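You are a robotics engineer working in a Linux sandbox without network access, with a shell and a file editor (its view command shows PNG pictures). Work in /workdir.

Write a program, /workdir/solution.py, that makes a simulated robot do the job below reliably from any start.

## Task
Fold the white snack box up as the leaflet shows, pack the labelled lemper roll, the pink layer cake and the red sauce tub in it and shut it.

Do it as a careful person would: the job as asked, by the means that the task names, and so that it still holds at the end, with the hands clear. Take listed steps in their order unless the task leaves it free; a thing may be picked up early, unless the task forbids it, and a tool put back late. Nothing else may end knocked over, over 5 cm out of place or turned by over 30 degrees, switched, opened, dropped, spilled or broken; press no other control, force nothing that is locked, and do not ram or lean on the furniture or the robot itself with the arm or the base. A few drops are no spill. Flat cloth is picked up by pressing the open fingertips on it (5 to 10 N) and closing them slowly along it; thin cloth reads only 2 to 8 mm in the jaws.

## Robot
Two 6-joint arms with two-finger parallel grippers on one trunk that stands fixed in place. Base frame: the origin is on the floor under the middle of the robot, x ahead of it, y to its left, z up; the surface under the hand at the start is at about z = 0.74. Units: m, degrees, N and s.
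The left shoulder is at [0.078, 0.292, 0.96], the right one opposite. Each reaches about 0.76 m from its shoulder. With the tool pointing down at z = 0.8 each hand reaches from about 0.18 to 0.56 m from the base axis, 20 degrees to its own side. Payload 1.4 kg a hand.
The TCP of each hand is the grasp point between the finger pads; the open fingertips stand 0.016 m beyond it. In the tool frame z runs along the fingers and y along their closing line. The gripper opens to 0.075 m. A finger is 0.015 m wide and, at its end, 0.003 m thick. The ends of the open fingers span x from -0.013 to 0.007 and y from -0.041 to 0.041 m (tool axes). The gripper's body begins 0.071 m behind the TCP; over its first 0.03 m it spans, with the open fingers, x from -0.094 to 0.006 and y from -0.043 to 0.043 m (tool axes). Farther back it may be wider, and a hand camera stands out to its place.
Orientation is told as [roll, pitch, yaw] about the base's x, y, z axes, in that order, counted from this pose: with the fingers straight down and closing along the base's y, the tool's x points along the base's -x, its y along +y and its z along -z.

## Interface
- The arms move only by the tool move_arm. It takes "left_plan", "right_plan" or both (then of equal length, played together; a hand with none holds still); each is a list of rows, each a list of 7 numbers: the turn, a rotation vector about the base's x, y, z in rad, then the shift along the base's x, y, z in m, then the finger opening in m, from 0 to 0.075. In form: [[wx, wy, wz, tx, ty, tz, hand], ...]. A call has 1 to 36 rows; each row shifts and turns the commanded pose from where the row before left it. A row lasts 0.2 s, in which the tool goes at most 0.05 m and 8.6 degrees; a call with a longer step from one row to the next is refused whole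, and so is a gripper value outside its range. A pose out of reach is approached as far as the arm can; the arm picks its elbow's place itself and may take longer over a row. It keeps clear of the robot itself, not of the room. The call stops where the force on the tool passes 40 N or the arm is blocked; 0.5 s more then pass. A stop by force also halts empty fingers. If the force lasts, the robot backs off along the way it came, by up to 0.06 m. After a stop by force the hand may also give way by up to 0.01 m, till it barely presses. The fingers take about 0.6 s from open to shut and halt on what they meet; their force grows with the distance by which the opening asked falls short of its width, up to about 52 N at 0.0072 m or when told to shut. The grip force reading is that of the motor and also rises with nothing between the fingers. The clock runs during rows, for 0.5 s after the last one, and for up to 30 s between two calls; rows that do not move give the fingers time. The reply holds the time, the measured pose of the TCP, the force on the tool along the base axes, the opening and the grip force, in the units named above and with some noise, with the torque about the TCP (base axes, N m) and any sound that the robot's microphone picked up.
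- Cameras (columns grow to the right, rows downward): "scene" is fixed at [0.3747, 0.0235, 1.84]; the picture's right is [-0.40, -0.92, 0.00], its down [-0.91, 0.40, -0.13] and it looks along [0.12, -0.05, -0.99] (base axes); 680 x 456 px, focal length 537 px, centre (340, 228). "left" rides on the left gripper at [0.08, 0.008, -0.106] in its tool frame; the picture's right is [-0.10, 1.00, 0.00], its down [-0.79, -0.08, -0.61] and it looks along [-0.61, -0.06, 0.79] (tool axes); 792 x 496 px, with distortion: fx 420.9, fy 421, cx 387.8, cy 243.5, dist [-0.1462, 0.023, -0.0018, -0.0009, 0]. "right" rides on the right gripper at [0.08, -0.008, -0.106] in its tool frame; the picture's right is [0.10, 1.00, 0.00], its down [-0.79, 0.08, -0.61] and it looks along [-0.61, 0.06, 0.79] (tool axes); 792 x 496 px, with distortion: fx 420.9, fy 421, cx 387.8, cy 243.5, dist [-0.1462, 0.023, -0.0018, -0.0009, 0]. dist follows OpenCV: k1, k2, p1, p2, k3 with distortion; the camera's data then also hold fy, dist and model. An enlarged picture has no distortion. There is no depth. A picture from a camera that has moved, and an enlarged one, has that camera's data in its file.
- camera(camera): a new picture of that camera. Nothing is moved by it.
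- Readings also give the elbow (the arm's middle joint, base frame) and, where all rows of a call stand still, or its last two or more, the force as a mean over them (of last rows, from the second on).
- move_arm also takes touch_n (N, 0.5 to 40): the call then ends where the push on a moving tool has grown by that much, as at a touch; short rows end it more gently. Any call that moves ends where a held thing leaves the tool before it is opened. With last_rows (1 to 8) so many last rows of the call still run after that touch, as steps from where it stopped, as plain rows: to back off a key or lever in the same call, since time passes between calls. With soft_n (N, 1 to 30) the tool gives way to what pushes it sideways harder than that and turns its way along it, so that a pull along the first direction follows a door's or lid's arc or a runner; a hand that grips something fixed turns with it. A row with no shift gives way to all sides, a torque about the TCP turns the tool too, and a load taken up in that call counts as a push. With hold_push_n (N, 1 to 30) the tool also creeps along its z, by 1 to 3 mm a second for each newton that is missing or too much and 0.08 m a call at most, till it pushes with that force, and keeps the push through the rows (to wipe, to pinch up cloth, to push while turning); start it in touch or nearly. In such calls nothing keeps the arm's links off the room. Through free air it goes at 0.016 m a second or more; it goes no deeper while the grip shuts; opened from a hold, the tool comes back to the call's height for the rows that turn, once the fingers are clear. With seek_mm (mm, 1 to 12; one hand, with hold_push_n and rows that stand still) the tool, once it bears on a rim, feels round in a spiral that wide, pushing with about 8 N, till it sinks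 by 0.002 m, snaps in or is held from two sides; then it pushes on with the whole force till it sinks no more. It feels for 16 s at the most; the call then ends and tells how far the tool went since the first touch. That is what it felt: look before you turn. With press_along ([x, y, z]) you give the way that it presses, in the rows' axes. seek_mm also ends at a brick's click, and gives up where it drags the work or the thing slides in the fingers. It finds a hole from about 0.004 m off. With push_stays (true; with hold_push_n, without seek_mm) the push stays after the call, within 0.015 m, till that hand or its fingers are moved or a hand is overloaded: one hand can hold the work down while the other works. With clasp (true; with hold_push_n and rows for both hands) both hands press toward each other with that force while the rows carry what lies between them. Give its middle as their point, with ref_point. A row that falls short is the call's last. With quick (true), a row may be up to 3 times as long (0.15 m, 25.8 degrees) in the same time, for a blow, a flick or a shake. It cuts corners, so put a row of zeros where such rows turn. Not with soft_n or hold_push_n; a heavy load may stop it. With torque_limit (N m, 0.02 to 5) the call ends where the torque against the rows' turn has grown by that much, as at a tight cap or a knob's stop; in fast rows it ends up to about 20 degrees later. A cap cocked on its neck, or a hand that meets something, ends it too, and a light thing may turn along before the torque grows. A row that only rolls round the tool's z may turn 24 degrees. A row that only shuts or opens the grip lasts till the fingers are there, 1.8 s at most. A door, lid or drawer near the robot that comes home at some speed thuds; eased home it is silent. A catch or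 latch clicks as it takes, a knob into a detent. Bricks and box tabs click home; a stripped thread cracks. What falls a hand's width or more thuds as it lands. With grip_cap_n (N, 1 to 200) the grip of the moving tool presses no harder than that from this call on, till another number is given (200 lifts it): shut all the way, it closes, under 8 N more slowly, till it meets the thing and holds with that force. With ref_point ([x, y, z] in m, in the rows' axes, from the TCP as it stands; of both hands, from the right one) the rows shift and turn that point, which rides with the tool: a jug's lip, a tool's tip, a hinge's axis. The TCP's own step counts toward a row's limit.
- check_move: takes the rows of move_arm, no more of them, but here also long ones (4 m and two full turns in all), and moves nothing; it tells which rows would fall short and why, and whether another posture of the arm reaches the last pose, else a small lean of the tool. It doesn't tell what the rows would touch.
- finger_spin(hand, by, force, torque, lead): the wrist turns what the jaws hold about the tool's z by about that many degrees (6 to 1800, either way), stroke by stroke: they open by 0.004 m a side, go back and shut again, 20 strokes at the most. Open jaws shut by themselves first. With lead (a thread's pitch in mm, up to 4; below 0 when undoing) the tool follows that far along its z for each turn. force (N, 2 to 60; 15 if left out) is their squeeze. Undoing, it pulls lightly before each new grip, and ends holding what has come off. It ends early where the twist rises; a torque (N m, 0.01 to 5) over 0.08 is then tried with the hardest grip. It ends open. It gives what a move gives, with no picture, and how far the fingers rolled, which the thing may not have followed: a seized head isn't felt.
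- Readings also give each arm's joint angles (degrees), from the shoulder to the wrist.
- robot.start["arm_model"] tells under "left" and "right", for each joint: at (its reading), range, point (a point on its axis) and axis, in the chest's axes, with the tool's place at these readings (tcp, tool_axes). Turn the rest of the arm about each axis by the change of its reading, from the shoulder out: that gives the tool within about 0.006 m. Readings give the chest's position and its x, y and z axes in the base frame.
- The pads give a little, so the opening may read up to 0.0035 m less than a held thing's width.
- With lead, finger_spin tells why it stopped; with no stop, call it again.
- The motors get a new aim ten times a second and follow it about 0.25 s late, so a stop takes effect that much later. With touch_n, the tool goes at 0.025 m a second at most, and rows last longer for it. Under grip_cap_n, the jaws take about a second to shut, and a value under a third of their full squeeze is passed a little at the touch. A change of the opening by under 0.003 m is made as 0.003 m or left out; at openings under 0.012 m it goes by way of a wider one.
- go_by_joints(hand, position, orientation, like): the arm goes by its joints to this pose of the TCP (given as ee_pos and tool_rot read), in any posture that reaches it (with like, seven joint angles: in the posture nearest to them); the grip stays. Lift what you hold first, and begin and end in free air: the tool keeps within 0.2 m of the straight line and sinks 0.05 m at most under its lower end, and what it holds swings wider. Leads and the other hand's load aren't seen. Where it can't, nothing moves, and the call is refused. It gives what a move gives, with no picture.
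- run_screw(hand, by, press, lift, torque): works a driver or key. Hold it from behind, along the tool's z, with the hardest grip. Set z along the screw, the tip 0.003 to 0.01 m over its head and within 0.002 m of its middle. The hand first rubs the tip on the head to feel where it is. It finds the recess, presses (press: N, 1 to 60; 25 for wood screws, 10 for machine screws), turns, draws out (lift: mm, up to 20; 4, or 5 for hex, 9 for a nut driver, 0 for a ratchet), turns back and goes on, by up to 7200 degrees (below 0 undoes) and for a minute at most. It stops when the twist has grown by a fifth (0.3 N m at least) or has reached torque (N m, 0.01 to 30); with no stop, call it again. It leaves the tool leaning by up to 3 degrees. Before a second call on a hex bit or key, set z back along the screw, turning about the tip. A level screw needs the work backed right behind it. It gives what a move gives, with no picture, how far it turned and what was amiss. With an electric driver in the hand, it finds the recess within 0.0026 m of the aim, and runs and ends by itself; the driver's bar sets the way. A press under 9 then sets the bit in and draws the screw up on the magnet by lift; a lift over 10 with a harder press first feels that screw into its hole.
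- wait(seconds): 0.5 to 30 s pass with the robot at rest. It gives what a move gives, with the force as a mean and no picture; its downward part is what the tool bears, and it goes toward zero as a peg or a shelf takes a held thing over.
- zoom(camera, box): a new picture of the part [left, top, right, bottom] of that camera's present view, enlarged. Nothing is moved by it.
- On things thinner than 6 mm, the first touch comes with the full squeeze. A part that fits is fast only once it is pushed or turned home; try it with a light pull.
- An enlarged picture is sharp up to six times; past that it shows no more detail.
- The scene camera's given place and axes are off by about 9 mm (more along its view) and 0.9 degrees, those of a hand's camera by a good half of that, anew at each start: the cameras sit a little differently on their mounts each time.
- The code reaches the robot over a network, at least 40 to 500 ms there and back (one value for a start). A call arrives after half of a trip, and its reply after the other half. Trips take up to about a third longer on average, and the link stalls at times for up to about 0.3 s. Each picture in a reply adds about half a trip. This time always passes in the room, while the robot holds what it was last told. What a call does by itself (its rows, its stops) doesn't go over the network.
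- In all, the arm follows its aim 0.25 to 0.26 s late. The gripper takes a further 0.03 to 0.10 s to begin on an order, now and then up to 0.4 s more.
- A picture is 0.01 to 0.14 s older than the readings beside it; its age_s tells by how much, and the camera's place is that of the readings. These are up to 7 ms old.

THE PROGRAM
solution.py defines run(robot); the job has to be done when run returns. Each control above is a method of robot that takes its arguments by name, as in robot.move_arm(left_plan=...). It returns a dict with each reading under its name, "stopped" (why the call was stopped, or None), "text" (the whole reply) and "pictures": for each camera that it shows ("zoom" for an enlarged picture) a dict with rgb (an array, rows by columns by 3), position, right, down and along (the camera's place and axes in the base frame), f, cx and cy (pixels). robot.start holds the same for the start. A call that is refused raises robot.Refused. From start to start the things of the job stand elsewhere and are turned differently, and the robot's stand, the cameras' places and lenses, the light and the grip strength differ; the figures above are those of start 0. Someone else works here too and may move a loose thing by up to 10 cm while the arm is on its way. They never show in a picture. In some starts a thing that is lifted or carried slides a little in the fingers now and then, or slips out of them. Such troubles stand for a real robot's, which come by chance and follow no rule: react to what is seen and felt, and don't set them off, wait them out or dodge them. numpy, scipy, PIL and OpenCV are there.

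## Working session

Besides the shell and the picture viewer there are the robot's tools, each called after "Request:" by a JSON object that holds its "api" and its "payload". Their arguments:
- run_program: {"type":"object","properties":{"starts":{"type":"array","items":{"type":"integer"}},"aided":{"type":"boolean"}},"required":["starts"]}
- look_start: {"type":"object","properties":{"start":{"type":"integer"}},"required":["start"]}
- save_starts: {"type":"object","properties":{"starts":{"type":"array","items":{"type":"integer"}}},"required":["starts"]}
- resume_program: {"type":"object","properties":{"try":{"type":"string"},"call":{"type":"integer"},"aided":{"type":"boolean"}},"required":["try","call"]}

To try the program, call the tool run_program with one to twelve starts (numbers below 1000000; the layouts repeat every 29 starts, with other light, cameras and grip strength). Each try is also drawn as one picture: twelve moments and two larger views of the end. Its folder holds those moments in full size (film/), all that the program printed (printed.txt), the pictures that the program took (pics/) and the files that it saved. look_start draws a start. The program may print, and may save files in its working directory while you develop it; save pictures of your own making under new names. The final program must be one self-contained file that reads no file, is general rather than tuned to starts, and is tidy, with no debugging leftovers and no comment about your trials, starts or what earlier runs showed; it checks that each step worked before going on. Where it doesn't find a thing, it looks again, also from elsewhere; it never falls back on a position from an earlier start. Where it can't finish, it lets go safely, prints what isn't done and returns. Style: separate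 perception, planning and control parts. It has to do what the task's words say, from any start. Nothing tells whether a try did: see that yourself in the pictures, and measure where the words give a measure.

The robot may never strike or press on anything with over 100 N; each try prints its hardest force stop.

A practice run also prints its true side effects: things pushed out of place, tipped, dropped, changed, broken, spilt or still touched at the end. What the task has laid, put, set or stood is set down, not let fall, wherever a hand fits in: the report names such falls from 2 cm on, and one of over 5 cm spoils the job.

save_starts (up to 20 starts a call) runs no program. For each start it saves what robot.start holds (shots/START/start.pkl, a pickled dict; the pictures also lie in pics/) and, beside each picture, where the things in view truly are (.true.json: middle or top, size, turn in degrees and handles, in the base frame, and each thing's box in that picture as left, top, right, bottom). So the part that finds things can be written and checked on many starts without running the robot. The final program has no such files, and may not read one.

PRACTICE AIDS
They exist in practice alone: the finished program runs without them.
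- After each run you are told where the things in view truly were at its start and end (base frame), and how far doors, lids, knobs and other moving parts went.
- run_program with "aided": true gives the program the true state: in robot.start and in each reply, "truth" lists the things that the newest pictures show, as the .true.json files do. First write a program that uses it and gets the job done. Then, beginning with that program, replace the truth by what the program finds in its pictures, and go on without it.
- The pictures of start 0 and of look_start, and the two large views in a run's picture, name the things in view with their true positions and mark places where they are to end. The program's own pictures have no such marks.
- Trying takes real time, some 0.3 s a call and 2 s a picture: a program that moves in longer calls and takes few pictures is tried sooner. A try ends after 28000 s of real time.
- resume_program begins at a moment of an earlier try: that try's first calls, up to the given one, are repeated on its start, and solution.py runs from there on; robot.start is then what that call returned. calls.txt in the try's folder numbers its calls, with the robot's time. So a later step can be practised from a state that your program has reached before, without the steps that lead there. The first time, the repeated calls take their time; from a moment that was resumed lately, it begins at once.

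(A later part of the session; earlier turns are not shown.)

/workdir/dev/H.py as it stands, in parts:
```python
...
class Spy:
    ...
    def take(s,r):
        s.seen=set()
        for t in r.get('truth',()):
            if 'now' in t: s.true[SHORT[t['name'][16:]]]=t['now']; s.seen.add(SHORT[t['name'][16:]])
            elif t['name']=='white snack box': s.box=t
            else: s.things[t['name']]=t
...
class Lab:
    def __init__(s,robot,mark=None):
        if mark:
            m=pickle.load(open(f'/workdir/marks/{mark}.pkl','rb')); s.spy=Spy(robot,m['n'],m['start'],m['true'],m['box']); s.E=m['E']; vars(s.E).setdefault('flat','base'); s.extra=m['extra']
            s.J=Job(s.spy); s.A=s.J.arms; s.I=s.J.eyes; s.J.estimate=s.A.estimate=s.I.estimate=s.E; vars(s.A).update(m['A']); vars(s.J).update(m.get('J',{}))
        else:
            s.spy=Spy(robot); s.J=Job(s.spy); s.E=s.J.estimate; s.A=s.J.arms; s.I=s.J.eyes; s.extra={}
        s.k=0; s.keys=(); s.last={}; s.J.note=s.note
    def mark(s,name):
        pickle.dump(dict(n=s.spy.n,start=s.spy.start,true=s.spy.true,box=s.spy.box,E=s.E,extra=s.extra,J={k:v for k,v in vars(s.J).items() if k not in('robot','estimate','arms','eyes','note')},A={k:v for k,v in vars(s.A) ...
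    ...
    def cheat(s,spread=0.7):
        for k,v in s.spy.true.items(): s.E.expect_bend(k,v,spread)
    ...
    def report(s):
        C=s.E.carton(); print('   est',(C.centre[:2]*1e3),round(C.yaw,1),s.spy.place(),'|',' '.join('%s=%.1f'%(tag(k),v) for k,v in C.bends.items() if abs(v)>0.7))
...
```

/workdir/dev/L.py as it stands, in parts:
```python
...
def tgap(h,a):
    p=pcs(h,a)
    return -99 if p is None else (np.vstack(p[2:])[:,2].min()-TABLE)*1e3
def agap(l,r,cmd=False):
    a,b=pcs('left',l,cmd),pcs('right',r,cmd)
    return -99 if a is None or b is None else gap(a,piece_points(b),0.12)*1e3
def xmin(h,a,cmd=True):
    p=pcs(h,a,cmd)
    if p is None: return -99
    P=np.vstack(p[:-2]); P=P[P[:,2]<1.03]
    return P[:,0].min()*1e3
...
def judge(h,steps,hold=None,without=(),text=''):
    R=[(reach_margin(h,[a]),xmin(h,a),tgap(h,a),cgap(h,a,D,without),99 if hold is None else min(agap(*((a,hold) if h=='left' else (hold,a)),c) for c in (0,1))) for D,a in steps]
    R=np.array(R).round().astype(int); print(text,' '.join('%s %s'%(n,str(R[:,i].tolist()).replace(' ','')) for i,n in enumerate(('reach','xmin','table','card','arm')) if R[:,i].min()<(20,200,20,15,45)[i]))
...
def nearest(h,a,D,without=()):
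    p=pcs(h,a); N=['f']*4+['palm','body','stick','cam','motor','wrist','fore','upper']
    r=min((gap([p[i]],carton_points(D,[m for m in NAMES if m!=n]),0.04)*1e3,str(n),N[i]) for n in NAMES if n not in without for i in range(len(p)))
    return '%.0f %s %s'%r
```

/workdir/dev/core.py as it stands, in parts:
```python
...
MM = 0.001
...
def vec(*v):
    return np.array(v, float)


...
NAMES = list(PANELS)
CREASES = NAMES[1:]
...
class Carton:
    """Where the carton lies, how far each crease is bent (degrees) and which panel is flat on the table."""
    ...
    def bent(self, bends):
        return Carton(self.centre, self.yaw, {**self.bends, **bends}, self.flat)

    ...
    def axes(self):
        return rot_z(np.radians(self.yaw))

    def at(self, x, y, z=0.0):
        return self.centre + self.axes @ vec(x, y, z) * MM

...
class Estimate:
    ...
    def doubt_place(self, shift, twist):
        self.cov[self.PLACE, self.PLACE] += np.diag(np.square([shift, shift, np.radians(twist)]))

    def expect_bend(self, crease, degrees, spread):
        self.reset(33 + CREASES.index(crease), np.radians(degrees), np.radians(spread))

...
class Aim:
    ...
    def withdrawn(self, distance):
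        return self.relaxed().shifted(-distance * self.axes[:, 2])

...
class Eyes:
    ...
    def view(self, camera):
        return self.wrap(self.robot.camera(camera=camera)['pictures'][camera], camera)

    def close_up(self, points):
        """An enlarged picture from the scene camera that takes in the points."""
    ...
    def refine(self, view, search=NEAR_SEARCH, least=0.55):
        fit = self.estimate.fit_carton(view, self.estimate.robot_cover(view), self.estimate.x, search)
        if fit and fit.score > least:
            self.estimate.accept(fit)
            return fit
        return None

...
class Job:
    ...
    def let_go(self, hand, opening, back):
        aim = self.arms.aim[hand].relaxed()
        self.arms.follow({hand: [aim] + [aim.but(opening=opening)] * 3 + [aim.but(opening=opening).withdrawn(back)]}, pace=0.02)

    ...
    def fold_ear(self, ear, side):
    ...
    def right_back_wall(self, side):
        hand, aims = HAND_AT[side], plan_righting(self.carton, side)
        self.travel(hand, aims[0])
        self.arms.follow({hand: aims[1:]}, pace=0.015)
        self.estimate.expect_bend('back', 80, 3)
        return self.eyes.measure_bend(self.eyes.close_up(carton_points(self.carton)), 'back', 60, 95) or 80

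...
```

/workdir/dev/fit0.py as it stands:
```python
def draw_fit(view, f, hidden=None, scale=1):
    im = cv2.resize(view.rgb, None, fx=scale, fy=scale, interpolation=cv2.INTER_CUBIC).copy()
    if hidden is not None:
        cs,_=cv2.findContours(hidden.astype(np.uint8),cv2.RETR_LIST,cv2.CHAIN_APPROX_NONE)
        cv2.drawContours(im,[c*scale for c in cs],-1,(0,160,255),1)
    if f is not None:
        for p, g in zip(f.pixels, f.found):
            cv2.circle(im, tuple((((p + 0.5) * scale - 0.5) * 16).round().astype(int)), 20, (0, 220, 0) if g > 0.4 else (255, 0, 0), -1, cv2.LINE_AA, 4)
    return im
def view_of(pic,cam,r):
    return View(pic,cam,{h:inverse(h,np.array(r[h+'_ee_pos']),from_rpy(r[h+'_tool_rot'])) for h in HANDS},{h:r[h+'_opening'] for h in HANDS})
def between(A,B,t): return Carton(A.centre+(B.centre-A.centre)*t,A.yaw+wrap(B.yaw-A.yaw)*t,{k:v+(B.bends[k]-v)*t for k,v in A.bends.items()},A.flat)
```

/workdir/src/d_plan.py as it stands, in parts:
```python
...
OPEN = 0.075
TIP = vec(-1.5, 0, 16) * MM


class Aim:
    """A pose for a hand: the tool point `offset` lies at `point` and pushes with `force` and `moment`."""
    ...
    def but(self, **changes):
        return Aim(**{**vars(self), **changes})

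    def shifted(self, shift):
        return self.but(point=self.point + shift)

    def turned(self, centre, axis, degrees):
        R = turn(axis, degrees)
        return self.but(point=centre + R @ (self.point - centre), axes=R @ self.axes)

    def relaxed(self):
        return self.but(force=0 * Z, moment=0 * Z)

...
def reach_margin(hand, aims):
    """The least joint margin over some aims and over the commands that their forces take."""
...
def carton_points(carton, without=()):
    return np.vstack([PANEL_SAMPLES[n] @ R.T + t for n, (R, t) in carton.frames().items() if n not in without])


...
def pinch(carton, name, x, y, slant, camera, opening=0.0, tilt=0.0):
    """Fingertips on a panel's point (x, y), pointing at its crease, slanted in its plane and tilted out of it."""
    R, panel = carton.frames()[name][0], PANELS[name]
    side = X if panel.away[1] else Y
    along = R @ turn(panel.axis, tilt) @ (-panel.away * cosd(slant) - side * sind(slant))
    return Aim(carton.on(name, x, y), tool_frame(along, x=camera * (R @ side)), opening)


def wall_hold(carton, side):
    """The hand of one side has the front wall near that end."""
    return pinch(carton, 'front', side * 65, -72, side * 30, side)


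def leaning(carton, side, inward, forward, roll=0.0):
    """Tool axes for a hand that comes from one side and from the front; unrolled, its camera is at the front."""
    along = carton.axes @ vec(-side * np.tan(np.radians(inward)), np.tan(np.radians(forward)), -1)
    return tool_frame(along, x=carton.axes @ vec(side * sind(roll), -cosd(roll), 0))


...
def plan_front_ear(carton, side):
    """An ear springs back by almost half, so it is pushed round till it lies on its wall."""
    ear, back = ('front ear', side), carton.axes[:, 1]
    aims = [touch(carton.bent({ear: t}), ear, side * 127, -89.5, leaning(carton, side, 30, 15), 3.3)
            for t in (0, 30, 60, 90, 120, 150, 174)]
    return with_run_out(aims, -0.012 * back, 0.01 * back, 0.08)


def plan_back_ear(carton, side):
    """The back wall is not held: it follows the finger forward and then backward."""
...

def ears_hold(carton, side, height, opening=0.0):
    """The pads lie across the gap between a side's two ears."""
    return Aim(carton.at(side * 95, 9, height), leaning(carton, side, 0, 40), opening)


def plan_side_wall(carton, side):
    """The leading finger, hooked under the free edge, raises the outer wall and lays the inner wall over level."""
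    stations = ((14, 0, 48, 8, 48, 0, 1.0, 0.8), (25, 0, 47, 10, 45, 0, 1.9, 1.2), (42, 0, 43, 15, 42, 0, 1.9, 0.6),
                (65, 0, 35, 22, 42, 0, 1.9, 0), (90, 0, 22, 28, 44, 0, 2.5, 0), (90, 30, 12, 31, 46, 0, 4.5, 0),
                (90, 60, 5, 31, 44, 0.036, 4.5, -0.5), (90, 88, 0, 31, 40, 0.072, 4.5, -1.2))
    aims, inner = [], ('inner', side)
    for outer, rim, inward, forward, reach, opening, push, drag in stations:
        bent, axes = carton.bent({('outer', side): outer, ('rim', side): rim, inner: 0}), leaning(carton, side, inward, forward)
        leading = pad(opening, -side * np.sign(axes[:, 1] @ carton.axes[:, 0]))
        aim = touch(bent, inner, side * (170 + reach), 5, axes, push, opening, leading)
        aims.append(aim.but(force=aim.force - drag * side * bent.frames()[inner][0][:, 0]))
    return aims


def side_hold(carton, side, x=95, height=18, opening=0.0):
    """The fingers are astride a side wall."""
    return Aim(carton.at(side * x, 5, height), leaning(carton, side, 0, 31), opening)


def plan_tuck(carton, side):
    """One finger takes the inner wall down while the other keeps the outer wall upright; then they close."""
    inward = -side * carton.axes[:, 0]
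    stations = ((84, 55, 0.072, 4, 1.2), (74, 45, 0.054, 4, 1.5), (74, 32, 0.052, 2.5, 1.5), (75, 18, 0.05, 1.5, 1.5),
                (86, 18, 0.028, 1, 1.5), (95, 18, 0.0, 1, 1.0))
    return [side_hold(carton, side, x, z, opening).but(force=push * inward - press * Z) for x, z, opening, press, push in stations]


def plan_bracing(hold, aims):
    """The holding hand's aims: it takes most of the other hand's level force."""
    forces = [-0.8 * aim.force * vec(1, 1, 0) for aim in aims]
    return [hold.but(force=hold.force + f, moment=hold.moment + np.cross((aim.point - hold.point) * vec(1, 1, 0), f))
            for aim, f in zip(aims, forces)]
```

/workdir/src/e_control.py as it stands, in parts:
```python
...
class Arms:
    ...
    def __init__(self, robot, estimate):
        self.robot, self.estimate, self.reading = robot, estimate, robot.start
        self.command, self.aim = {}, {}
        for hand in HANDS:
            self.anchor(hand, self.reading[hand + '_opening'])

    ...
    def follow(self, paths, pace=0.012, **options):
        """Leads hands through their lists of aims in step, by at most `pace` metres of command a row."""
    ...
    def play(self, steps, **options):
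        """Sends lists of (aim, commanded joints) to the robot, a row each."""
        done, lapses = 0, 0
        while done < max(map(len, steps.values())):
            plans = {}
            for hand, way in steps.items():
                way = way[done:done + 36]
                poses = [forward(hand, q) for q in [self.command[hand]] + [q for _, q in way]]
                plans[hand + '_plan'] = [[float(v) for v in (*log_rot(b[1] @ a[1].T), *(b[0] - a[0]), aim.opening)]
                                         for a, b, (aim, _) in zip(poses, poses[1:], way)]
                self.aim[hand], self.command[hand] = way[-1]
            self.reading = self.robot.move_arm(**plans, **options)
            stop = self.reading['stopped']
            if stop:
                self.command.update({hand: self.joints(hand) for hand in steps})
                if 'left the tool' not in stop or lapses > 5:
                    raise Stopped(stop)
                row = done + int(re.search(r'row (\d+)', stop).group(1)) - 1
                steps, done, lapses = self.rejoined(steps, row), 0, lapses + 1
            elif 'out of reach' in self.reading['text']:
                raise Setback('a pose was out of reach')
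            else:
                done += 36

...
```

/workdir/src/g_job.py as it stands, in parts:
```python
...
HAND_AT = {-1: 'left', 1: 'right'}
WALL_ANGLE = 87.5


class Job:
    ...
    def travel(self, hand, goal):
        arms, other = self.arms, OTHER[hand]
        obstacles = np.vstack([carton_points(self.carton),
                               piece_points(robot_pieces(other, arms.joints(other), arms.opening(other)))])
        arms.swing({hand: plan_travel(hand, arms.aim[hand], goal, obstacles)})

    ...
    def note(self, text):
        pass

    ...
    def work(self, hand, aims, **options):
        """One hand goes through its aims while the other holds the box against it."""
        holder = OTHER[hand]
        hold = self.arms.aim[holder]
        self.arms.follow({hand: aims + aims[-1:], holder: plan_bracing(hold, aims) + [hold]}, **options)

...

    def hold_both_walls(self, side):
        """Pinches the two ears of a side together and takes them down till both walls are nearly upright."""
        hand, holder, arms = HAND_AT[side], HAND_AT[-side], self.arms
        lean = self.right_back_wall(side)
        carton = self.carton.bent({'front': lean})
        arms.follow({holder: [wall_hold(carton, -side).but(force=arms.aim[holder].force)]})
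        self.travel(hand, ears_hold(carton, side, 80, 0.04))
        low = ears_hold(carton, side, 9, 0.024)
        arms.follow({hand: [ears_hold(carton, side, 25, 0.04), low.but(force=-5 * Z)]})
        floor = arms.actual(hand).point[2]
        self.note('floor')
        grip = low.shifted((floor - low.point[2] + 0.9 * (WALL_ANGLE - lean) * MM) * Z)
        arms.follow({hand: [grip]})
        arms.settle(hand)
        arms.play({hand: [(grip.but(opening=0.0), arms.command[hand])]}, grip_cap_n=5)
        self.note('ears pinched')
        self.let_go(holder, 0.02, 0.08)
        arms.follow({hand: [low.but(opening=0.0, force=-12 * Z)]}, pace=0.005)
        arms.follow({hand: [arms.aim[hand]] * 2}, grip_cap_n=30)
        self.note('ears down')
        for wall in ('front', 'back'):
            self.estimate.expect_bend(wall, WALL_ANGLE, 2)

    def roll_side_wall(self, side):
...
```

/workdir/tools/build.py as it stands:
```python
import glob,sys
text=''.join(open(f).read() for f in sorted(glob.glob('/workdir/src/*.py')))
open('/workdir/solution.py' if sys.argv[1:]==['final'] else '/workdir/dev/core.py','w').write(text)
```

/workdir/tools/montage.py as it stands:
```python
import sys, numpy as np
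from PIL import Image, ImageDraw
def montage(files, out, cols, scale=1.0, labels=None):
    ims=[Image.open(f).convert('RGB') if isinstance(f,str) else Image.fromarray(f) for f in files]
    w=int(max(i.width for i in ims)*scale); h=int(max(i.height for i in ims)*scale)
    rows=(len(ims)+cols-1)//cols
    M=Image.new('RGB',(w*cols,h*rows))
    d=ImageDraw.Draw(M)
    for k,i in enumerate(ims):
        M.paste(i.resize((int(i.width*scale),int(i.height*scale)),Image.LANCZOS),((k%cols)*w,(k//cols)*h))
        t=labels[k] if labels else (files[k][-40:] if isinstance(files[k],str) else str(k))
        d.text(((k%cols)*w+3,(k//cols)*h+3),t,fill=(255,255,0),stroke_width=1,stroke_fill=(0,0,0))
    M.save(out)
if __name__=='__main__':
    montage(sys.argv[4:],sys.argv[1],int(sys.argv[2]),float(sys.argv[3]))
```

```bash
cd /workdir
python3 - <<'EOF'
import re
p='/workdir/src/d_plan.py'; s=open(p).read()
s=s.replace('''def wall_hold(carton, side):
    """The hand of one side has the front wall near that end."""
    return pinch(carton, 'front', side * 65, -72, side * 30, side)
''','''def wall_hold(carton, side, x=65):
    """The hand of one side has the front wall near that end."""
    return pinch(carton, 'front', side * x, -72, side * 30, side)
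''')
a=s.index('def ears_hold'); b=s.index('def plan_side_wall'); s=s[:a]+s[b:]
a=s.index('def side_hold'); b=s.index('def plan_bracing')
s=s[:a]+'''def plan_tuck(carton, side):
    """One finger takes the inner wall down while the other keeps the outer wall upright."""
    inward = -side * carton.axes[:, 0]
    stations = ((84, 5, 55, 31, 0.072, 4, 1.2), (75, 12, 45, 35, 0.056, 4, 1.2), (75, 22, 34, 40, 0.052, 2.5, 1.2),
                (75, 33, 24, 44, 0.05, 1.5, 1.2), (86, 35, 23, 44, 0.028, 0.5, 1.2), (95, 35, 22, 44, 0.012, 0, 0.8))
    return [Aim(carton.at(side * x, y, z), leaning(carton, side, 0, lean), opening, force=push * inward - press * Z)
            for x, y, z, lean, opening, press, push in stations]


def side_hold(carton, side, opening, press):
    """The fingers are astride a side wall and the plate between them bears on its top."""
    return Aim(carton.at(side * 95, -31, 68), leaning(carton, side, 0, 44), opening, PLATE, -press * Z)


'''+s[b:]
s=s.replace("TIP = vec(-1.5, 0, 16) * MM\n","TIP = vec(-1.5, 0, 16) * MM\nPLATE = vec(12, 0, -66) * MM\n")
open(p,'w').write(s)
p='/workdir/src/e_control.py'; s=open(p).read()
s=s.replace("self.command, self.aim = {}, {}\n","self.command, self.aim, self.clicks = {}, {}, 0\n")
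s=s.replace("            stop = self.reading['stopped']\n","            self.clicks += self.reading['text'].count('click')\n            stop = self.reading['stopped']\n")
open(p,'w').write(s)
p='/workdir/src/g_job.py'; s=open(p).read()
a=s.index('    def hold_both_walls')
s=s[:a]+'''    def roll_side_wall(self, side, pivot):
        """The holder tips the box about a line `pivot` mm to its side, so that a finger gets under the free edge."""
        hand, holder, arms, carton = HAND_AT[side], HAND_AT[-side], self.arms, self.carton
        aims, hold, out = plan_side_wall(carton, side), arms.aim[holder], side * carton.axes[:, 0]
        under = aims[0].relaxed()
        self.travel(hand, under.shifted(0.035 * out + 0.01 * Z))
        arms.follow({holder: [hold.relaxed(), hold.relaxed().turned(carton.at(-pivot * side, 0), carton.axes[:, 1], -6 * side)]})
        self.note('tilted')
        arms.follow({hand: [under.shifted(0.03 * out), under]})
        arms.follow({hand: aims[:1], holder: [hold.relaxed(), hold]})
        self.work(hand, aims[1:])
        self.note('laid over')
        arms.follow({hand: plan_tuck(carton, side)})
        self.note('tucked')
        heard = arms.clicks
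        for opening, press in ((0.0, 0), (0.0, 22), (0.014, 22), (0.014, 27)):
            arms.follow({hand: [side_hold(carton, side, opening, press)]}, grip_cap_n=10)
            self.note('press')
        arms.follow({hand: [side_hold(carton, side, 0.014, 8), side_hold(carton, side, 0.0, 8)]}, grip_cap_n=25)
        for crease in ('outer', 'rim', 'inner', 'front ear', 'back ear'):
            self.estimate.expect_bend((crease, side), 90, 1)
        for wall in ('front', 'back'):
            self.estimate.expect_bend(wall, 88, 2)
        return arms.clicks - heard
'''
s=s.replace("WALL_ANGLE = 87.5\n","")
open(p,'w').write(s)
EOF
cat > /tmp/t.py <<'EOF'
import sys; sys.path.insert(0,'/workdir/dev')
from L import *
C=Carton((0.43,0),270).bent({'front':89,'back':80,**{(e,s):92 for e in('front ear','back ear') for s in(1,-1)}})
for x in (65,48,44):
    H=wall_hold(C,-1,x).but(force=-8*Z); print(x,'holder',nearest('left',H.but(opening=0.02),C,('front','base')),reach_margin('left',[H]),xmin('left',H))
    judge('right',[(C,a) for a in plan_side_wall(C,1)+plan_tuck(C,1)+[side_hold(C,1,0.014,27)]],H,NAMES,'side')
    judge('right',[(C,a) for a in plan_back_ear(C,1)[:8]],H,NAMES,'be'); judge('right',[(C,a) for a in plan_front_ear(C,1)[:8]],H,NAMES,'fe')
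    print(agap(H,wall_hold(C,1)),agap(H,wall_hold(C,1).but(force=-8*Z),True))
H=side_hold(C,1,0,8)
judge('left',[(C,a) for a in plan_side_wall(C,-1)+plan_tuck(C,-1)+[side_hold(C,-1,0.014,27)]],H,NAMES,'side-')
EOF
python3 /tmp/t.py
```

```text
65 holder -9 ('front ear', -1) f 55.318447894491904 295.76817517290226Traceback (most recent call last):
  File "/tmp/t.py", line 6, in <module>
    judge('right',[(C,a) for a in plan_side_wall(C,1)+plan_tuck(C,1)+[side_hold(C,1,0.014,27)]],H,NAMES,'side')
    ~~~~~^^^^^^^^^^^^^^^^^^^^^^^^^^^^^^^^^^^^^^^^^^^^^^^^^^^^^^^^^^^^^^^^^^^^^^^^^^^^^^^^^^^^^^^^^^^^^^^^^^^^^^
  File "/workdir/dev/L.py", line 64, in judge
    R=[(reach_margin(h,[a]),xmin(h,a),tgap(h,a),cgap(h,a,D,without),99 if hold is None else min(agap(*((a,hold) if h=='left' else (hold,a)),c) for c in (0,1))) for D,a in steps]
                                                ~~~~^^^^^^^^^^^^^^^
  File "/workdir/dev/L.py", line 33, in cgap
    return -99 if p is None else gap(p if fingers else p[2:],carton_points(C,without))*1e3
                                                             ~~~~~~~~~~~~~^^^^^^^^^^^
  File "/workdir/dev/core.py", line 762, in carton_points
    return np.vstack([PANEL_SAMPLES[n] @ R.T + t for n, (R, t) in carton.frames().items() if n not in without])
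           ~~~~~~~~~^^^^^^^^^^^^^^^^^^^^^^^^^^^^^^^^^^^^^^^^^^^^^^^^^^^^^^^^^^^^^^^^^^^^^^^^^^^^^^^^^^^^^^^^^^^
    return _nx.concatenate(arrs, 0, dtype=dtype, casting=casting)
           ~~~~~~~~~~~~~~~^^^^^^^^^^^^^^^^^^^^^^^^^^^^^^^^^^^^^^^
ValueError: need at least one array to concatenate
```

```bash
cd /workdir && sed -i 's/,NAMES,/,CREASES,/g' /tmp/t.py && python3 /tmp/t.py
```

```text
65 holder -9 ('front ear', -1) f 55.318447894491904 295.76817517290226
side card [60,60,60,60,60,60,60,60,38,33,23,14,13,12,10] arm [120,120,120,120,52,23,19,32,33,36,39,34,43,51,35]
be 
fe xmin [199,229,250,263,262,253,242,233]
46.29297750292815 50.996697298388014
48 holder 3 ('front ear', -1) f 57.438356343416984 295.281266722201
side card [60,60,60,60,60,60,60,60,38,33,23,14,13,12,10] arm [120,120,120,120,32,25,14,19,20,21,20,19,25,32,21]
be 
fe xmin [199,229,250,263,262,253,242,233]
32.48676992864008 46.15118477177549
44 holder 6 ('front ear', -1) f 57.97030432349647 295.18907658812884
side card [60,60,60,60,60,60,60,60,38,33,23,14,13,12,10] arm [120,120,120,120,30,27,13,15,17,20,15,15,16,29,21]
be arm [120,120,120,120,77,58,46,44]
fe xmin [199,229,250,263,262,253,242,233]
29.2382504993956 43.00777472211337
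side- card [60,60,60,60,60,60,60,60,39,28,20,13,13,12,11] arm [120,120,120,120,85,51,52,51,41,25,22,19,32,42,41]
```

```bash
cd /workdir && cat > /tmp/t.py <<'EOF'
import sys; sys.path.insert(0,'/workdir/dev')
from L import *
C=Carton((0.43,0),270).bent({'front':89,'back':80,**{(e,s):92 for e in('front ear','back ear') for s in(1,-1)}})
for x,y,sl in ((52,-92,40),(58,-92,30),(46,-88,45),(54,-96,42)):
    H=pinch(C,'front',-x,y,-sl,-1).but(force=-8*Z); print(x,y,sl,'holder',nearest('left',H.but(opening=0.02),C,('front','base')),round(reach_margin('left',[H,H.withdrawn(0.06)])),round(xmin('left',H)),round(tgap('left',H)))
    judge('right',[(C,a) for a in plan_side_wall(C,1)+plan_tuck(C,1)+[side_hold(C,1,0.014,27)]],H,CREASES,'side')
    judge('right',[(C,a) for a in plan_back_ear(C,1)[:8]],H,CREASES,'be')
    print(agap(H,wall_hold(C,1)),agap(H,wall_hold(C,1).but(force=-8*Z),True))
EOF
python3 /tmp/t.py
```

```text
52 -92 40 holder 2 ('front ear', -1) f 51 290 53
side card [60,60,60,60,60,60,60,60,38,33,23,14,13,12,10] arm [120,120,120,120,120,27,33,52,32,53,26,25,28,34,39]
be 
56.39041301760705 51.66582115993279
58 -92 30 holder 6 ('front ear', -1) f 57 296 80
side card [60,60,60,60,60,60,60,60,38,33,23,14,13,12,10] arm [120,120,120,120,33,22,17,35,34,25,24,28,38,45,41]
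be 
42.21315822562799 51.20740742602398
46 -88 45 holder -2 ('front ear', -1) f 47 287 35
side card [60,60,60,60,60,60,60,60,38,33,23,14,13,12,10] arm [120,120,120,120,120,35,37,61,44,34,35,28,31,31,39]
be 
59.329351411463946 55.34871883604442
54 -96 42 holder 1 ('front ear', -1) f 50 289 51
side card [60,60,60,60,60,60,60,60,38,33,23,14,13,12,10] arm [120,120,120,120,120,34,38,39,34,30,29,28,31,29,37]
be 
58.57291486314315 54.323503659932996
```

```bash
cd /workdir && python3 - <<'EOF'
p='/workdir/src/d_plan.py'; s=open(p).read()
s=s.replace('''def wall_hold(carton, side, x=65):
    """The hand of one side has the front wall near that end."""
    return pinch(carton, 'front', side * x, -72, side * 30, side)
''','''def wall_hold(carton, side):
    """The hand of one side has the front wall near that end, clear of the folded ear."""
    return pinch(carton, 'front', side * 52, -94, side * 37, side)
''')
open(p,'w').write(s)
p='/workdir/dev/H.py'; s=open(p).read()
s=s.replace("vars(s.A).update(m['A']);","vars(s.A).update(m['A']);")
open(p,'w').write(s)
EOF
cat runs/046_start28/solution.py; cat > solution.py <<'EOF'
import sys; sys.path.insert(0,'/workdir/dev')
from H import *
def run(robot):
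    L=Lab(robot,'poseA'); A,E,I,J=L.A,L.E,L.I,L.J; L.cheat()
    def look():
        f=I.refine(I.close_up(carton_points(J.carton)),least=0.4); L.report()
    I.view('scene'); J.fold_ear('back ear',-1); J.fold_ear('front ear',-1); look()
    J.take('left',wall_hold(J.carton,-1).but(force=-8*Z),0.02,0.06); J.note('left holds')
    J.let_go('right',0.02,0.08); I.view('scene'); L.mark('lefthold')
    J.fold_ear('back ear',1); J.fold_ear('front ear',1); print(J.right_back_wall(1)); J.note('nudged'); L.report(); I.view('scene'); L.mark('ears4')
    print('clicks',J.roll_side_wall(1,150)); I.view('scene'); L.mark('side1')
    J.let_go('left',0.02,0.07); J.note('left off'); I.view('scene'); look()
    print('clicks',J.roll_side_wall(-1,98)); J.note('done'); L.mark('side2')
EOF
python3 tools/dry.py
```

```text
import sys; sys.path.insert(0,'/workdir/dev')
from H import *
def run(robot):
    L=Lab(robot,'poseA'); A,E,I,J=L.A,L.E,L.I,L.J
    J.fold_ear('back ear',-1); I.view('scene')
    J.take('left',wall_hold(J.carton,-1).but(force=-8*Z),0.03,0.08); J.let_go('right',0.02,0.08); I.view('scene'); J.note('swapped'); L.mark('lefthold')
    J.fold_ear('back ear',1); J.fold_ear('front ear',1); I.view('scene'); L.mark('ears3')
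    J.hold_both_walls(1); J.let_go('left',0.02,0.08); I.view('right'); I.view('scene'); J.note('swapped'); L.mark('earsheld')
    J.fold_ear('front ear',-1); I.view('scene'); L.mark('ears4')
    J.roll_side_wall(-1); I.view('left'); L.mark('side1')
    J.let_go('left',0.03,0.09); I.view('scene'); J.note('off')
dry ok 41 calls 471 rows
```

Request:
{"api": "resume_program", "payload": {"try": "runs/040_start28", "call": 77, "aided": true}}

```text
start 28: the program ran to its end; ended at 297 s after 49 calls; force stops 0; side effects: sb box right side is still touched; sb box right inner is still touched; sb box left side is still touched; sb box left inner is still touched; sb box right roll is still touched; sb box left roll is still touched; picture: runs/052_start28/film.png
truly, at the start (base frame, m): white snack box middle [0.458, -0.008, 0.741], turned 179.0 degrees; labelled lemper roll middle [0.538, 0.311, 0.757], turned -80.0 degrees; white snack box inside top [0.458, -0.012, 0.743], turned 179.0 degrees; pink layer cake middle [0.326, 0.187, 0.751], turned 53.0 degrees; red sauce tub middle [0.518, -0.384, 0.753], turned -85.0 degrees; white snack box right lid wing middle [0.343, -0.192, 0.741], turned to 0.0 degrees (shut 90.0, open 0.0); white snack box right back ear middle [0.334, -0.097, 0.741], turned to 0.0 degrees (shut 90.0, open 0.0); white snack box lid middle [0.454, -0.194, 0.741], turned to -0.0 degrees (shut 90.0, open 0.0); white snack box back wall middle [0.456, -0.102, 0.741], turned to -0.0 degrees (shut 90.0, open 0.0); white snack box tuck flap middle [0.452, -0.283, 0.741], turned to -0.0 degrees (shut 90.0, open 0.0); white snack box right front ear middle [0.338, 0.088, 0.741], turned to -0.0 degrees (shut 90.0,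 open 0.0); white snack box right outer wall middle [0.327, -0.005, 0.741], turned to 0.0 degrees (shut 90.0, open 0.0); white snack box right wall top middle [0.292, -0.004, 0.741], turned to 0.0 degrees (shut 90.0, open 0.0); white snack box right inner wall middle [0.256, -0.003, 0.741], turned to 0.0 degrees (shut 90.0, open 0.0); white snack box left lid wing middle [0.565, -0.197, 0.741], turned to 0.0 degrees (shut 90.0, open 0.0); white snack box front wall middle [0.461, 0.086, 0.741], turned to 0.0 degrees (shut 90.0, open 0.0)
truly, at the end (base frame, m): white snack box middle [0.447, -0.007, 0.742], turned -92.0 degrees; labelled lemper roll middle [0.538, 0.311, 0.757], turned -80.0 degrees; white snack box inside top [0.451, -0.007, 0.743], turned -92.0 degrees; pink layer cake middle [0.327, 0.188, 0.751], turned 55.0 degrees; red sauce tub middle [0.518, -0.384, 0.753], turned -85.0 degrees; white snack box left inner wall middle [0.449, 0.078, 0.776], turned to 86.0 degrees (shut 90.0, open 0.0); white snack box right outer wall middle [0.444, -0.106, 0.774], turned to 89.9 degrees (shut 90.0, open 0.0); white snack box left outer wall middle [0.45, 0.091, 0.774], turned to 89.4 degrees (shut 90.0, open 0.0); white snack box right inner wall middle [0.445, -0.099, 0.777], turned to 107.9 degrees (shut 90.0, open 0.0); white snack box right back ear middle [0.481, -0.103, 0.775], turned to 89.6 degrees (shut 90.0, open 0.0); white snack box left back ear middle [0.486, 0.087, 0.775], turned to 89.5 degrees (shut 90.0, open 0.0); white snack box left wall top middle [0.449, 0.088, 0.807], turned to 81.5 degrees (shut 90.0, open 0.0); white snack box right wall top middle [0.444, -0.102, 0.808], turned to 72.2 degrees (shut 90.0, open 0.0); white snack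 box left front ear middle [0.413, 0.089, 0.775], turned to 89.5 degrees (shut 90.0, open 0.0); white snack box right front ear middle [0.408, -0.101, 0.775], turned to 89.6 degrees (shut 90.0, open 0.0); white snack box back wall middle [0.511, -0.009, 0.774], turned to 85.3 degrees (shut 90.0, open 0.0)
truly, parts that move: white snack box right lid wing turns from 90 (shut) to 0 (open) degrees: 0 at the start, 0 to 1.5 on the way, 1.4 at the end; white snack box right back ear turns from 90 (shut) to 0 (open) degrees: 0 at the start, -1.5 to 119.4 on the way, 89.6 at the end; white snack box lid turns from 90 (shut) to 0 (open) degrees: -0 at the start, -0 to -0 on the way, -0 at the end; white snack box back wall turns from 90 (shut) to 0 (open) degrees: -0 at the start, -0 to 85.3 on the way, 85.3 at the end; white snack box tuck flap turns from 90 (shut) to 0 (open) degrees: -0 at the start, -0 to -0 on the way, -0 at the end; white snack box right front ear turns from 90 (shut) to 0 (open) degrees: -0 at the start, -0 to 92.6 on the way, 89.6 at the end; white snack box right outer wall turns from 90 (shut) to 0 (open) degrees: 0 at the start, 0 to 90.3 on the way, 89.9 at the end; white snack box right wall top turns from 90 (shut) to 0 (open) degrees: 0 at the start, -0.1 to 76 on the way, 72.2 at the end
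e+=1.3 be+=-1.9 o+=0.8 fe-=93.6 be-=89.2 w-=1.6
#88 left holds l(-52,-63,34)F(0,0,-8)o2 r(64,-60,13)F(0,-0,-8)o2 box d(3,-2,0) | 
MARK lefthold 90
#93 back ear l(-52,-63,34)F(0,0,-8)o2 r(91,6,78)F(2,-2,3)o0 box d(2,-1,0) | front=87.6 back=57.5? be+=85.8
#96 front ear l(-52,-63,34)F(0,0,-8)o2 r(103,-48,95)F(1,-1,2)o0 box d(3,-1,0) | back=59.2 fe+=91.4
80.95604176326347
#99 nudged l(-52,-63,34)F(0,0,-8)o2 r(172,126,101)F(0,-1,0)o0 box d(3,-1,0) | back=80.4 w+=1.5
   est [433.8   0.4] -90.1 box [433  -3 742] yaw -90.0 tilt 0 | front=88.2 back=81.0 flap=1.0 fe+=93.0 be+=91.4 o+=0.9 fe-=93.3 be-=89.0 w-=1.8
MARK ears4 100
#102 tilted l(-58,-63,40)F(-0,-0,2)o2 r(253,4,16)F(1,-0,1)o0 box d(2,-1,0) tilt5 | front=86.8 o-=5.2
#105 laid over l(-53,-61,34)F(0,-0,-8)o2 r(41,2,73)F(1,0,-3)o72 box d(1,1,0) | be+=90.8 o+=86.2 r+=76.0 i+=18.6 o-=0.7
#106 tucked l(-53,-60,34)F(0,-0,-8)o2 r(80,28,18)F(1,1,1)o34 box d(-1,3,1) | back=81.1 be+=89.3 o+=88.7 r+=65.1 i+=91.1
#107 press l(-53,-60,34)F(0,-0,-8)o2 r(88,-37,69)F(1,3,-2)o23 box d(-1,3,1) | fe+=90.2 i+=101.7
#108 press l(-53,-60,34)F(0,-0,-8)o2 r(92,-33,71)F(0,2,-25)o9 box d(-1,3,1) | back=82.6 fe+=89.6 be+=90.0 o+=90.0 r+=69.0 i+=111.0
#109 press l(-53,-60,34)F(0,-0,-8)o2 r(91,-35,70)F(0,2,-24)o14 box d(-1,3,1) | r+=70.4 i+=105.0
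#110 press l(-53,-60,34)F(0,-0,-8)o2 r(92,-36,66)F(1,1,-27)o14 box d(-1,3,1) | 
clicks 0
MARK side1 112
#113 left off l(-94,-66,86)F(-1,-0,2)o20 r(93,-35,69)F(0,2,-10)o9 box d(-1,4,1) | back=83.2 i+=109.2
   est [434.1   1.1] -90.0 box [438   1 742] yaw -89.0 tilt 0 | front=88.9 back=83.1 lid=-0.7 flap=0.9 fe+=90.0 be+=90.0 o+=90.0 r+=90.0 i+=90.0 fe-=93.1 be-=88.6 w-=2.2
#117 tilted l(-253,5,20)F(-0,-0,0)o0 r(103,-33,68)F(-1,2,-2)o9 box d(4,8,1) tilt5 | 
#120 laid over l(-42,-2,70)F(-1,0,-3)o72 r(97,-32,69)F(-1,1,-9)o9 box d(7,11,0) | front=85.6 r+=71.3 o-=83.5 r-=86.3 i-=13.3
#121 tucked l(-83,33,21)F(-1,-0,1)o26 r(98,-31,69)F(-1,1,-9)o9 box d(8,13,-1) | back=85.3 r+=71.9 i+=108.2 fe-=89.5 o-=89.1 r-=95.0 i-=67.1
#122 press l(-87,-34,71)F(-2,2,-2)o24 r(98,-31,69)F(-1,1,-9)o9 box d(8,13,-1) | r-=90.2 i-=73.9
#123 press l(-84,-31,69)F(-3,-0,-20)o24 r(98,-31,69)F(-1,1,-9)o9 box d(8,13,-2) | 
#124 press l(-84,-31,69)F(-2,-0,-20)o24 r(98,-31,69)F(-1,1,-9)o9 box d(8,13,-2) | i-=74.8
#125 press l(-84,-31,66)F(-3,-1,-23)o24 r(98,-31,69)F(-1,1,-9)o9 box d(8,13,-2) | r-=89.1 i-=75.5
clicks 0
#126 done l(-86,-31,68)F(-3,-1,-6)o21 r(98,-31,69)F(-1,1,-9)o9 box d(8,13,-2) | r-=81.6 i-=85.9
MARK side2 126
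```

```bash
cd /workdir && python3 - <<'EOF'
p='/workdir/src/g_job.py'; s=open(p).read()
a=s.index("        heard = arms.clicks"); b=s.index("        for crease in ('outer', 'rim', 'inner', 'front ear'")
s=s[:a]+'''        heard = arms.clicks
        for force in (25, 25, 35, 35, 50, 50):
            arms.follow({hand: [arms.aim[hand].relaxed().but(opening=0.0)] * 2}, grip_cap_n=force)
            self.note('shut %d' % force)
            if arms.opening(hand) < 0.0105:
                break
        for opening, press in ((0.0, 0), (0.0, 15), (0.0, 31), (0.015, 20), (0.015, 28)):
            arms.follow({hand: [side_hold(carton, side, opening, press)]}, grip_cap_n=4)
            self.note('press')
        arms.follow({hand: [side_hold(carton, side, 0.015, 8), side_hold(carton, side, 0.0, 8)]}, grip_cap_n=20)
'''+s[b:]
open(p,'w').write(s)
p='/workdir/src/d_plan.py'; s=open(p).read()
s=s.replace("(75, 33, 24, 44, 0.05, 1.5, 1.2), (86, 35, 23, 44, 0.028, 0.5, 1.2), (95, 35, 22, 44, 0.012, 0, 0.8))","(75, 36, 25, 44, 0.05, 1.5, 1.2), (86, 38, 25, 44, 0.028, 0.5, 1.2), (93, 38, 25, 44, 0.016, 0, 0.8))")
s=s.replace("carton.at(side * 95, -31, 68)","carton.at(side * 95, -29, 68)")
open(p,'w').write(s)
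EOF
cat > solution.py <<'EOF'
import sys; sys.path.insert(0,'/workdir/dev')
from H import *
def run(robot):
    L=Lab(robot,'ears4'); A,E,I,J=L.A,L.E,L.I,L.J
    def look():
        f=I.refine(I.close_up(carton_points(J.carton)),least=0.4); L.report()
    print('clicks',J.roll_side_wall(1,150)); I.view('scene'); L.mark('side1')
    J.let_go('left',0.02,0.07); J.note('left off'); E.doubt_place(0.005,2); look(); I.view('scene'); 
    print('clicks',J.roll_side_wall(-1,98)); J.note('done'); L.mark('side2')
EOF
python3 tools/dry.py
```

```text
dry ok 27 calls 221 rows
```

Request:
{"api": "resume_program", "payload": {"try": "runs/052_start28", "call": 100, "aided": true}}

```text
start 28: the program ran to its end; ended at 306 s after 30 calls; force stops 0; side effects: sb box right side is still touched; sb box right inner is still touched; sb box left side is still touched; sb box left inner is still touched; sb box right roll is still touched; sb box left roll is still touched; picture: runs/053_start28/film.png
truly, at the start (base frame, m): white snack box middle [0.458, -0.008, 0.741], turned 179.0 degrees; labelled lemper roll middle [0.538, 0.311, 0.757], turned -80.0 degrees; white snack box inside top [0.458, -0.012, 0.743], turned 179.0 degrees; pink layer cake middle [0.326, 0.187, 0.751], turned 53.0 degrees; red sauce tub middle [0.518, -0.384, 0.753], turned -85.0 degrees; white snack box right lid wing middle [0.343, -0.192, 0.741], turned to 0.0 degrees (shut 90.0, open 0.0); white snack box right back ear middle [0.334, -0.097, 0.741], turned to 0.0 degrees (shut 90.0, open 0.0); white snack box lid middle [0.454, -0.194, 0.741], turned to -0.0 degrees (shut 90.0, open 0.0); white snack box back wall middle [0.456, -0.102, 0.741], turned to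 -0.0 degrees (shut 90.0, open 0.0); white snack box tuck flap middle [0.452, -0.283, 0.741], turned to -0.0 degrees (shut 90.0, open 0.0); white snack box right front ear middle [0.338, 0.088, 0.741], turned to -0.0 degrees (shut 90.0, open 0.0); white snack box right outer wall middle [0.327, -0.005, 0.741], turned to 0.0 degrees (shut 90.0, open 0.0); white snack box right wall top middle [0.292, -0.004, 0.741], turned to 0.0 degrees (shut 90.0, open 0.0); white snack box right inner wall middle [0.256, -0.003, 0.741], turned to 0.0 degrees (shut 90.0, open 0.0); white snack box left lid wing middle [0.565, -0.197, 0.741], turned to 0.0 degrees (shut 90.0, open 0.0); white snack box front wall middle [0.461, 0.086, 0.741], turned to 0.0 degrees (shut 90.0, open 0.0)
truly, at the end (base frame, m): white snack box middle [0.445, -0.006, 0.741], turned -91.0 degrees; labelled lemper roll middle [0.538, 0.311, 0.757], turned -80.0 degrees; white snack box inside top [0.449, -0.006, 0.743], turned -91.0 degrees; pink layer cake middle [0.327, 0.188, 0.751], turned 55.0 degrees; red sauce tub middle [0.518, -0.384, 0.753], turned -85.0 degrees; white snack box left outer wall middle [0.447, 0.092, 0.774], turned to 90.0 degrees (shut 90.0, open 0.0); white snack box left inner wall middle [0.446, 0.086, 0.774], turned to 90.1 degrees (shut 90.0, open 0.0); white snack box right outer wall middle [0.443, -0.104, 0.774], turned to 89.9 degrees (shut 90.0, open 0.0); white snack box right inner wall middle [0.443, -0.098, 0.777], turned to 109.2 degrees (shut 90.0, open 0.0); white snack box right back ear middle [0.479, -0.102, 0.774], turned to 89.6 degrees (shut 90.0, open 0.0); white snack box left back ear middle [0.482, 0.088, 0.774], turned to 89.6 degrees (shut 90.0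, open 0.0); white snack box left wall top middle [0.447, 0.089, 0.806], turned to 90.4 degrees (shut 90.0, open 0.0); white snack box right wall top middle [0.443, -0.101, 0.808], turned to 70.9 degrees (shut 90.0, open 0.0); white snack box left front ear middle [0.411, 0.09, 0.774], turned to 89.6 degrees (shut 90.0, open 0.0); white snack box right front ear middle [0.407, -0.1, 0.774], turned to 89.6 degrees (shut 90.0, open 0.0); white snack box back wall middle [0.508, -0.007, 0.774], turned to 86.7 degrees (shut 90.0, open 0.0)
truly, parts that move: white snack box right lid wing turns from 90 (shut) to 0 (open) degrees: 0 at the start, 0 to 1.5 on the way, 1.4 at the end; white snack box right back ear turns from 90 (shut) to 0 (open) degrees: 0 at the start, -1.5 to 119.4 on the way, 89.6 at the end; white snack box lid turns from 90 (shut) to 0 (open) degrees: -0 at the start, -0 to -0 on the way, -0 at the end; white snack box back wall turns from 90 (shut) to 0 (open) degrees: -0 at the start, -0 to 86.7 on the way, 86.7 at the end; white snack box tuck flap turns from 90 (shut) to 0 (open) degrees: -0 at the start, -0 to -0 on the way, -0 at the end; white snack box right front ear turns from 90 (shut) to 0 (open) degrees: -0 at the start, -0 to 92.6 on the way, 89.6 at the end; white snack box right outer wall turns from 90 (shut) to 0 (open) degrees: 0 at the start, 0 to 90.1 on the way, 89.9 at the end; white snack box right wall top turns from 90 (shut) to 0 (open) degrees: 0 at the start, -0.1 to 76.6 on the way, 70.9 at the end
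#102 tilted l(-57,-62,41)F(-1,-1,2)o2 r(253,5,16)F(1,-0,1)o0 box d(3,-1,0) tilt5 | front=86.3 back=79.9 flap=1.2? fe+=91.4 be+=85.7? w+=1.5? fe-=91.9 be-=88.8 o-=5.1 w-=1.3
#105 laid over l(-53,-61,34)F(0,-0,-8)o2 r(42,1,73)F(0,0,-4)o72 box d(2,0,0) | front=87.4 be+=90.4 o+=85.9 r+=76.6 i+=17.3 o-=0.7
#106 tucked l(-53,-60,34)F(0,-0,-8)o2 r(84,33,19)F(1,-1,3)o29 box d(0,3,1) | back=81.4 fe+=90.8 be+=89.3 o+=88.9 r+=65.0 i+=95.7
#107 shut 25 l(-53,-60,34)F(0,-0,-8)o2 r(91,33,19)F(1,-1,2)o10 box d(0,3,1) | fe+=89.6 be+=90.2 o+=90.0 r+=66.1 i+=112.4
#108 press l(-53,-60,34)F(0,-0,-8)o2 r(94,-32,69)F(-0,2,-2)o9 box d(0,3,1) | back=82.3 i+=114.1
#109 press l(-53,-60,34)F(0,-0,-8)o2 r(92,-30,71)F(0,1,-17)o9 box d(0,3,1) | 
#110 press l(-53,-60,34)F(0,-0,-8)o2 r(93,-31,67)F(1,0,-31)o9 box d(0,3,1) | back=82.9 i+=113.3
#111 press l(-53,-60,34)F(0,-0,-8)o2 r(90,-30,70)F(1,1,-21)o15 box d(0,3,1) | be+=89.5 r+=70.1 i+=106.3
#112 press l(-53,-60,34)F(0,-0,-8)o2 r(91,-32,66)F(1,0,-27)o15 box d(0,3,1) | 
clicks 0
MARK side1 114
#115 left off l(-95,-67,85)F(-1,-0,3)o20 r(92,-31,69)F(0,1,-9)o9 box d(0,3,1) | front=83.7 i+=110.4
   est [437.4   3.3] -88.6 box [437   0 741] yaw -89.0 tilt 0 | front=86.5 back=83.6 flap=1.1 fe+=90.0 be+=90.0 o+=90.0 r+=90.0 i+=90.0 fe-=92.5 be-=88.8 w-=1.6
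#119 tilted l(-254,5,21)F(0,0,-0)o0 r(104,-34,68)F(-0,0,-0)o9 box d(6,3,-0) tilt5 | 
#122 laid over l(-44,0,70)F(-0,0,-3)o72 r(97,-33,69)F(-0,-0,-8)o9 box d(7,5,-1) | front=83.1? o-=84.8 r-=85.5 i-=12.8
#123 tucked l(-78,35,24)F(-1,-0,1)o33 r(98,-33,69)F(-0,-0,-8)o9 box d(9,7,-2) | back=83.8 i+=109.6 fe-=89.5 o-=88.7 r-=87.1 i-=67.3
#124 shut 25 l(-89,37,24)F(-1,0,1)o10 r(98,-33,69)F(-0,-0,-8)o9 box d(9,7,-2) | r+=70.7 be-=89.6 o-=89.9 r-=70.4 i-=109.7
#125 press l(-91,-30,74)F(0,3,-4)o9 r(98,-33,69)F(-0,-0,-8)o9 box d(9,7,-2) | 
#126 press l(-88,-28,74)F(-0,2,-18)o9 r(98,-33,69)F(-0,-0,-8)o9 box d(9,7,-2) | i-=109.1
#127 press l(-89,-30,69)F(-1,0,-31)o9 r(98,-33,69)F(-0,-0,-8)o9 box d(9,7,-2) | r-=71.7 i-=108.4
  NOTE 128 heard: click, click
#128 press l(-87,-31,68)F(-2,0,-19)o15 r(98,-33,69)F(-0,-0,-8)o9 box d(9,7,-2) | back=84.9 r-=87.0 i-=92.4
#129 press l(-88,-32,64)F(-2,-1,-25)o15 r(98,-33,69)F(-0,-0,-8)o9 box d(9,7,-2) | r-=89.8 i-=89.6
clicks 2
#130 done l(-90,-32,67)F(-1,1,-7)o9 r(98,-33,69)F(-0,-0,-8)o9 box d(9,7,-2) | back=86.7 r-=90.4
MARK side2 130
```

```bash
cd /workdir && python3 - <<'EOF'
p='/workdir/src/g_job.py'; s=open(p).read()
a=s.index("        heard = arms.clicks"); b=s.index("        for crease in ('outer', 'rim', 'inner', 'front ear'")
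s=s[:a]+'''        heard = arms.clicks
        for force in (25, 35, 50):
            arms.follow({hand: [arms.aim[hand].relaxed().but(opening=0.0)] * 3}, grip_cap_n=force)
            if arms.opening(hand) < 0.0115:
                break
        self.note('shut %d' % force)
        arms.follow({hand: [side_hold(carton, side, 0.0, 0)]}, grip_cap_n=25)
        for attempt in range(4):
            arms.follow({hand: [side_hold(carton, side, 0.0, 16)] * 3})
            self.note('squeeze')
            arms.follow({hand: [side_hold(carton, side, 0.013, press) for press in (16, 28, 28)]})
            self.note('press')
            if arms.clicks >= heard + 2:
                break
        arms.follow({hand: [side_hold(carton, side, 0.013, 8), side_hold(carton, side, 0.0, 8)]}, grip_cap_n=20)
'''+s[b:]
open(p,'w').write(s)
EOF
python3 tools/dry.py
```

```text
dry ok 35 calls 307 rows
```

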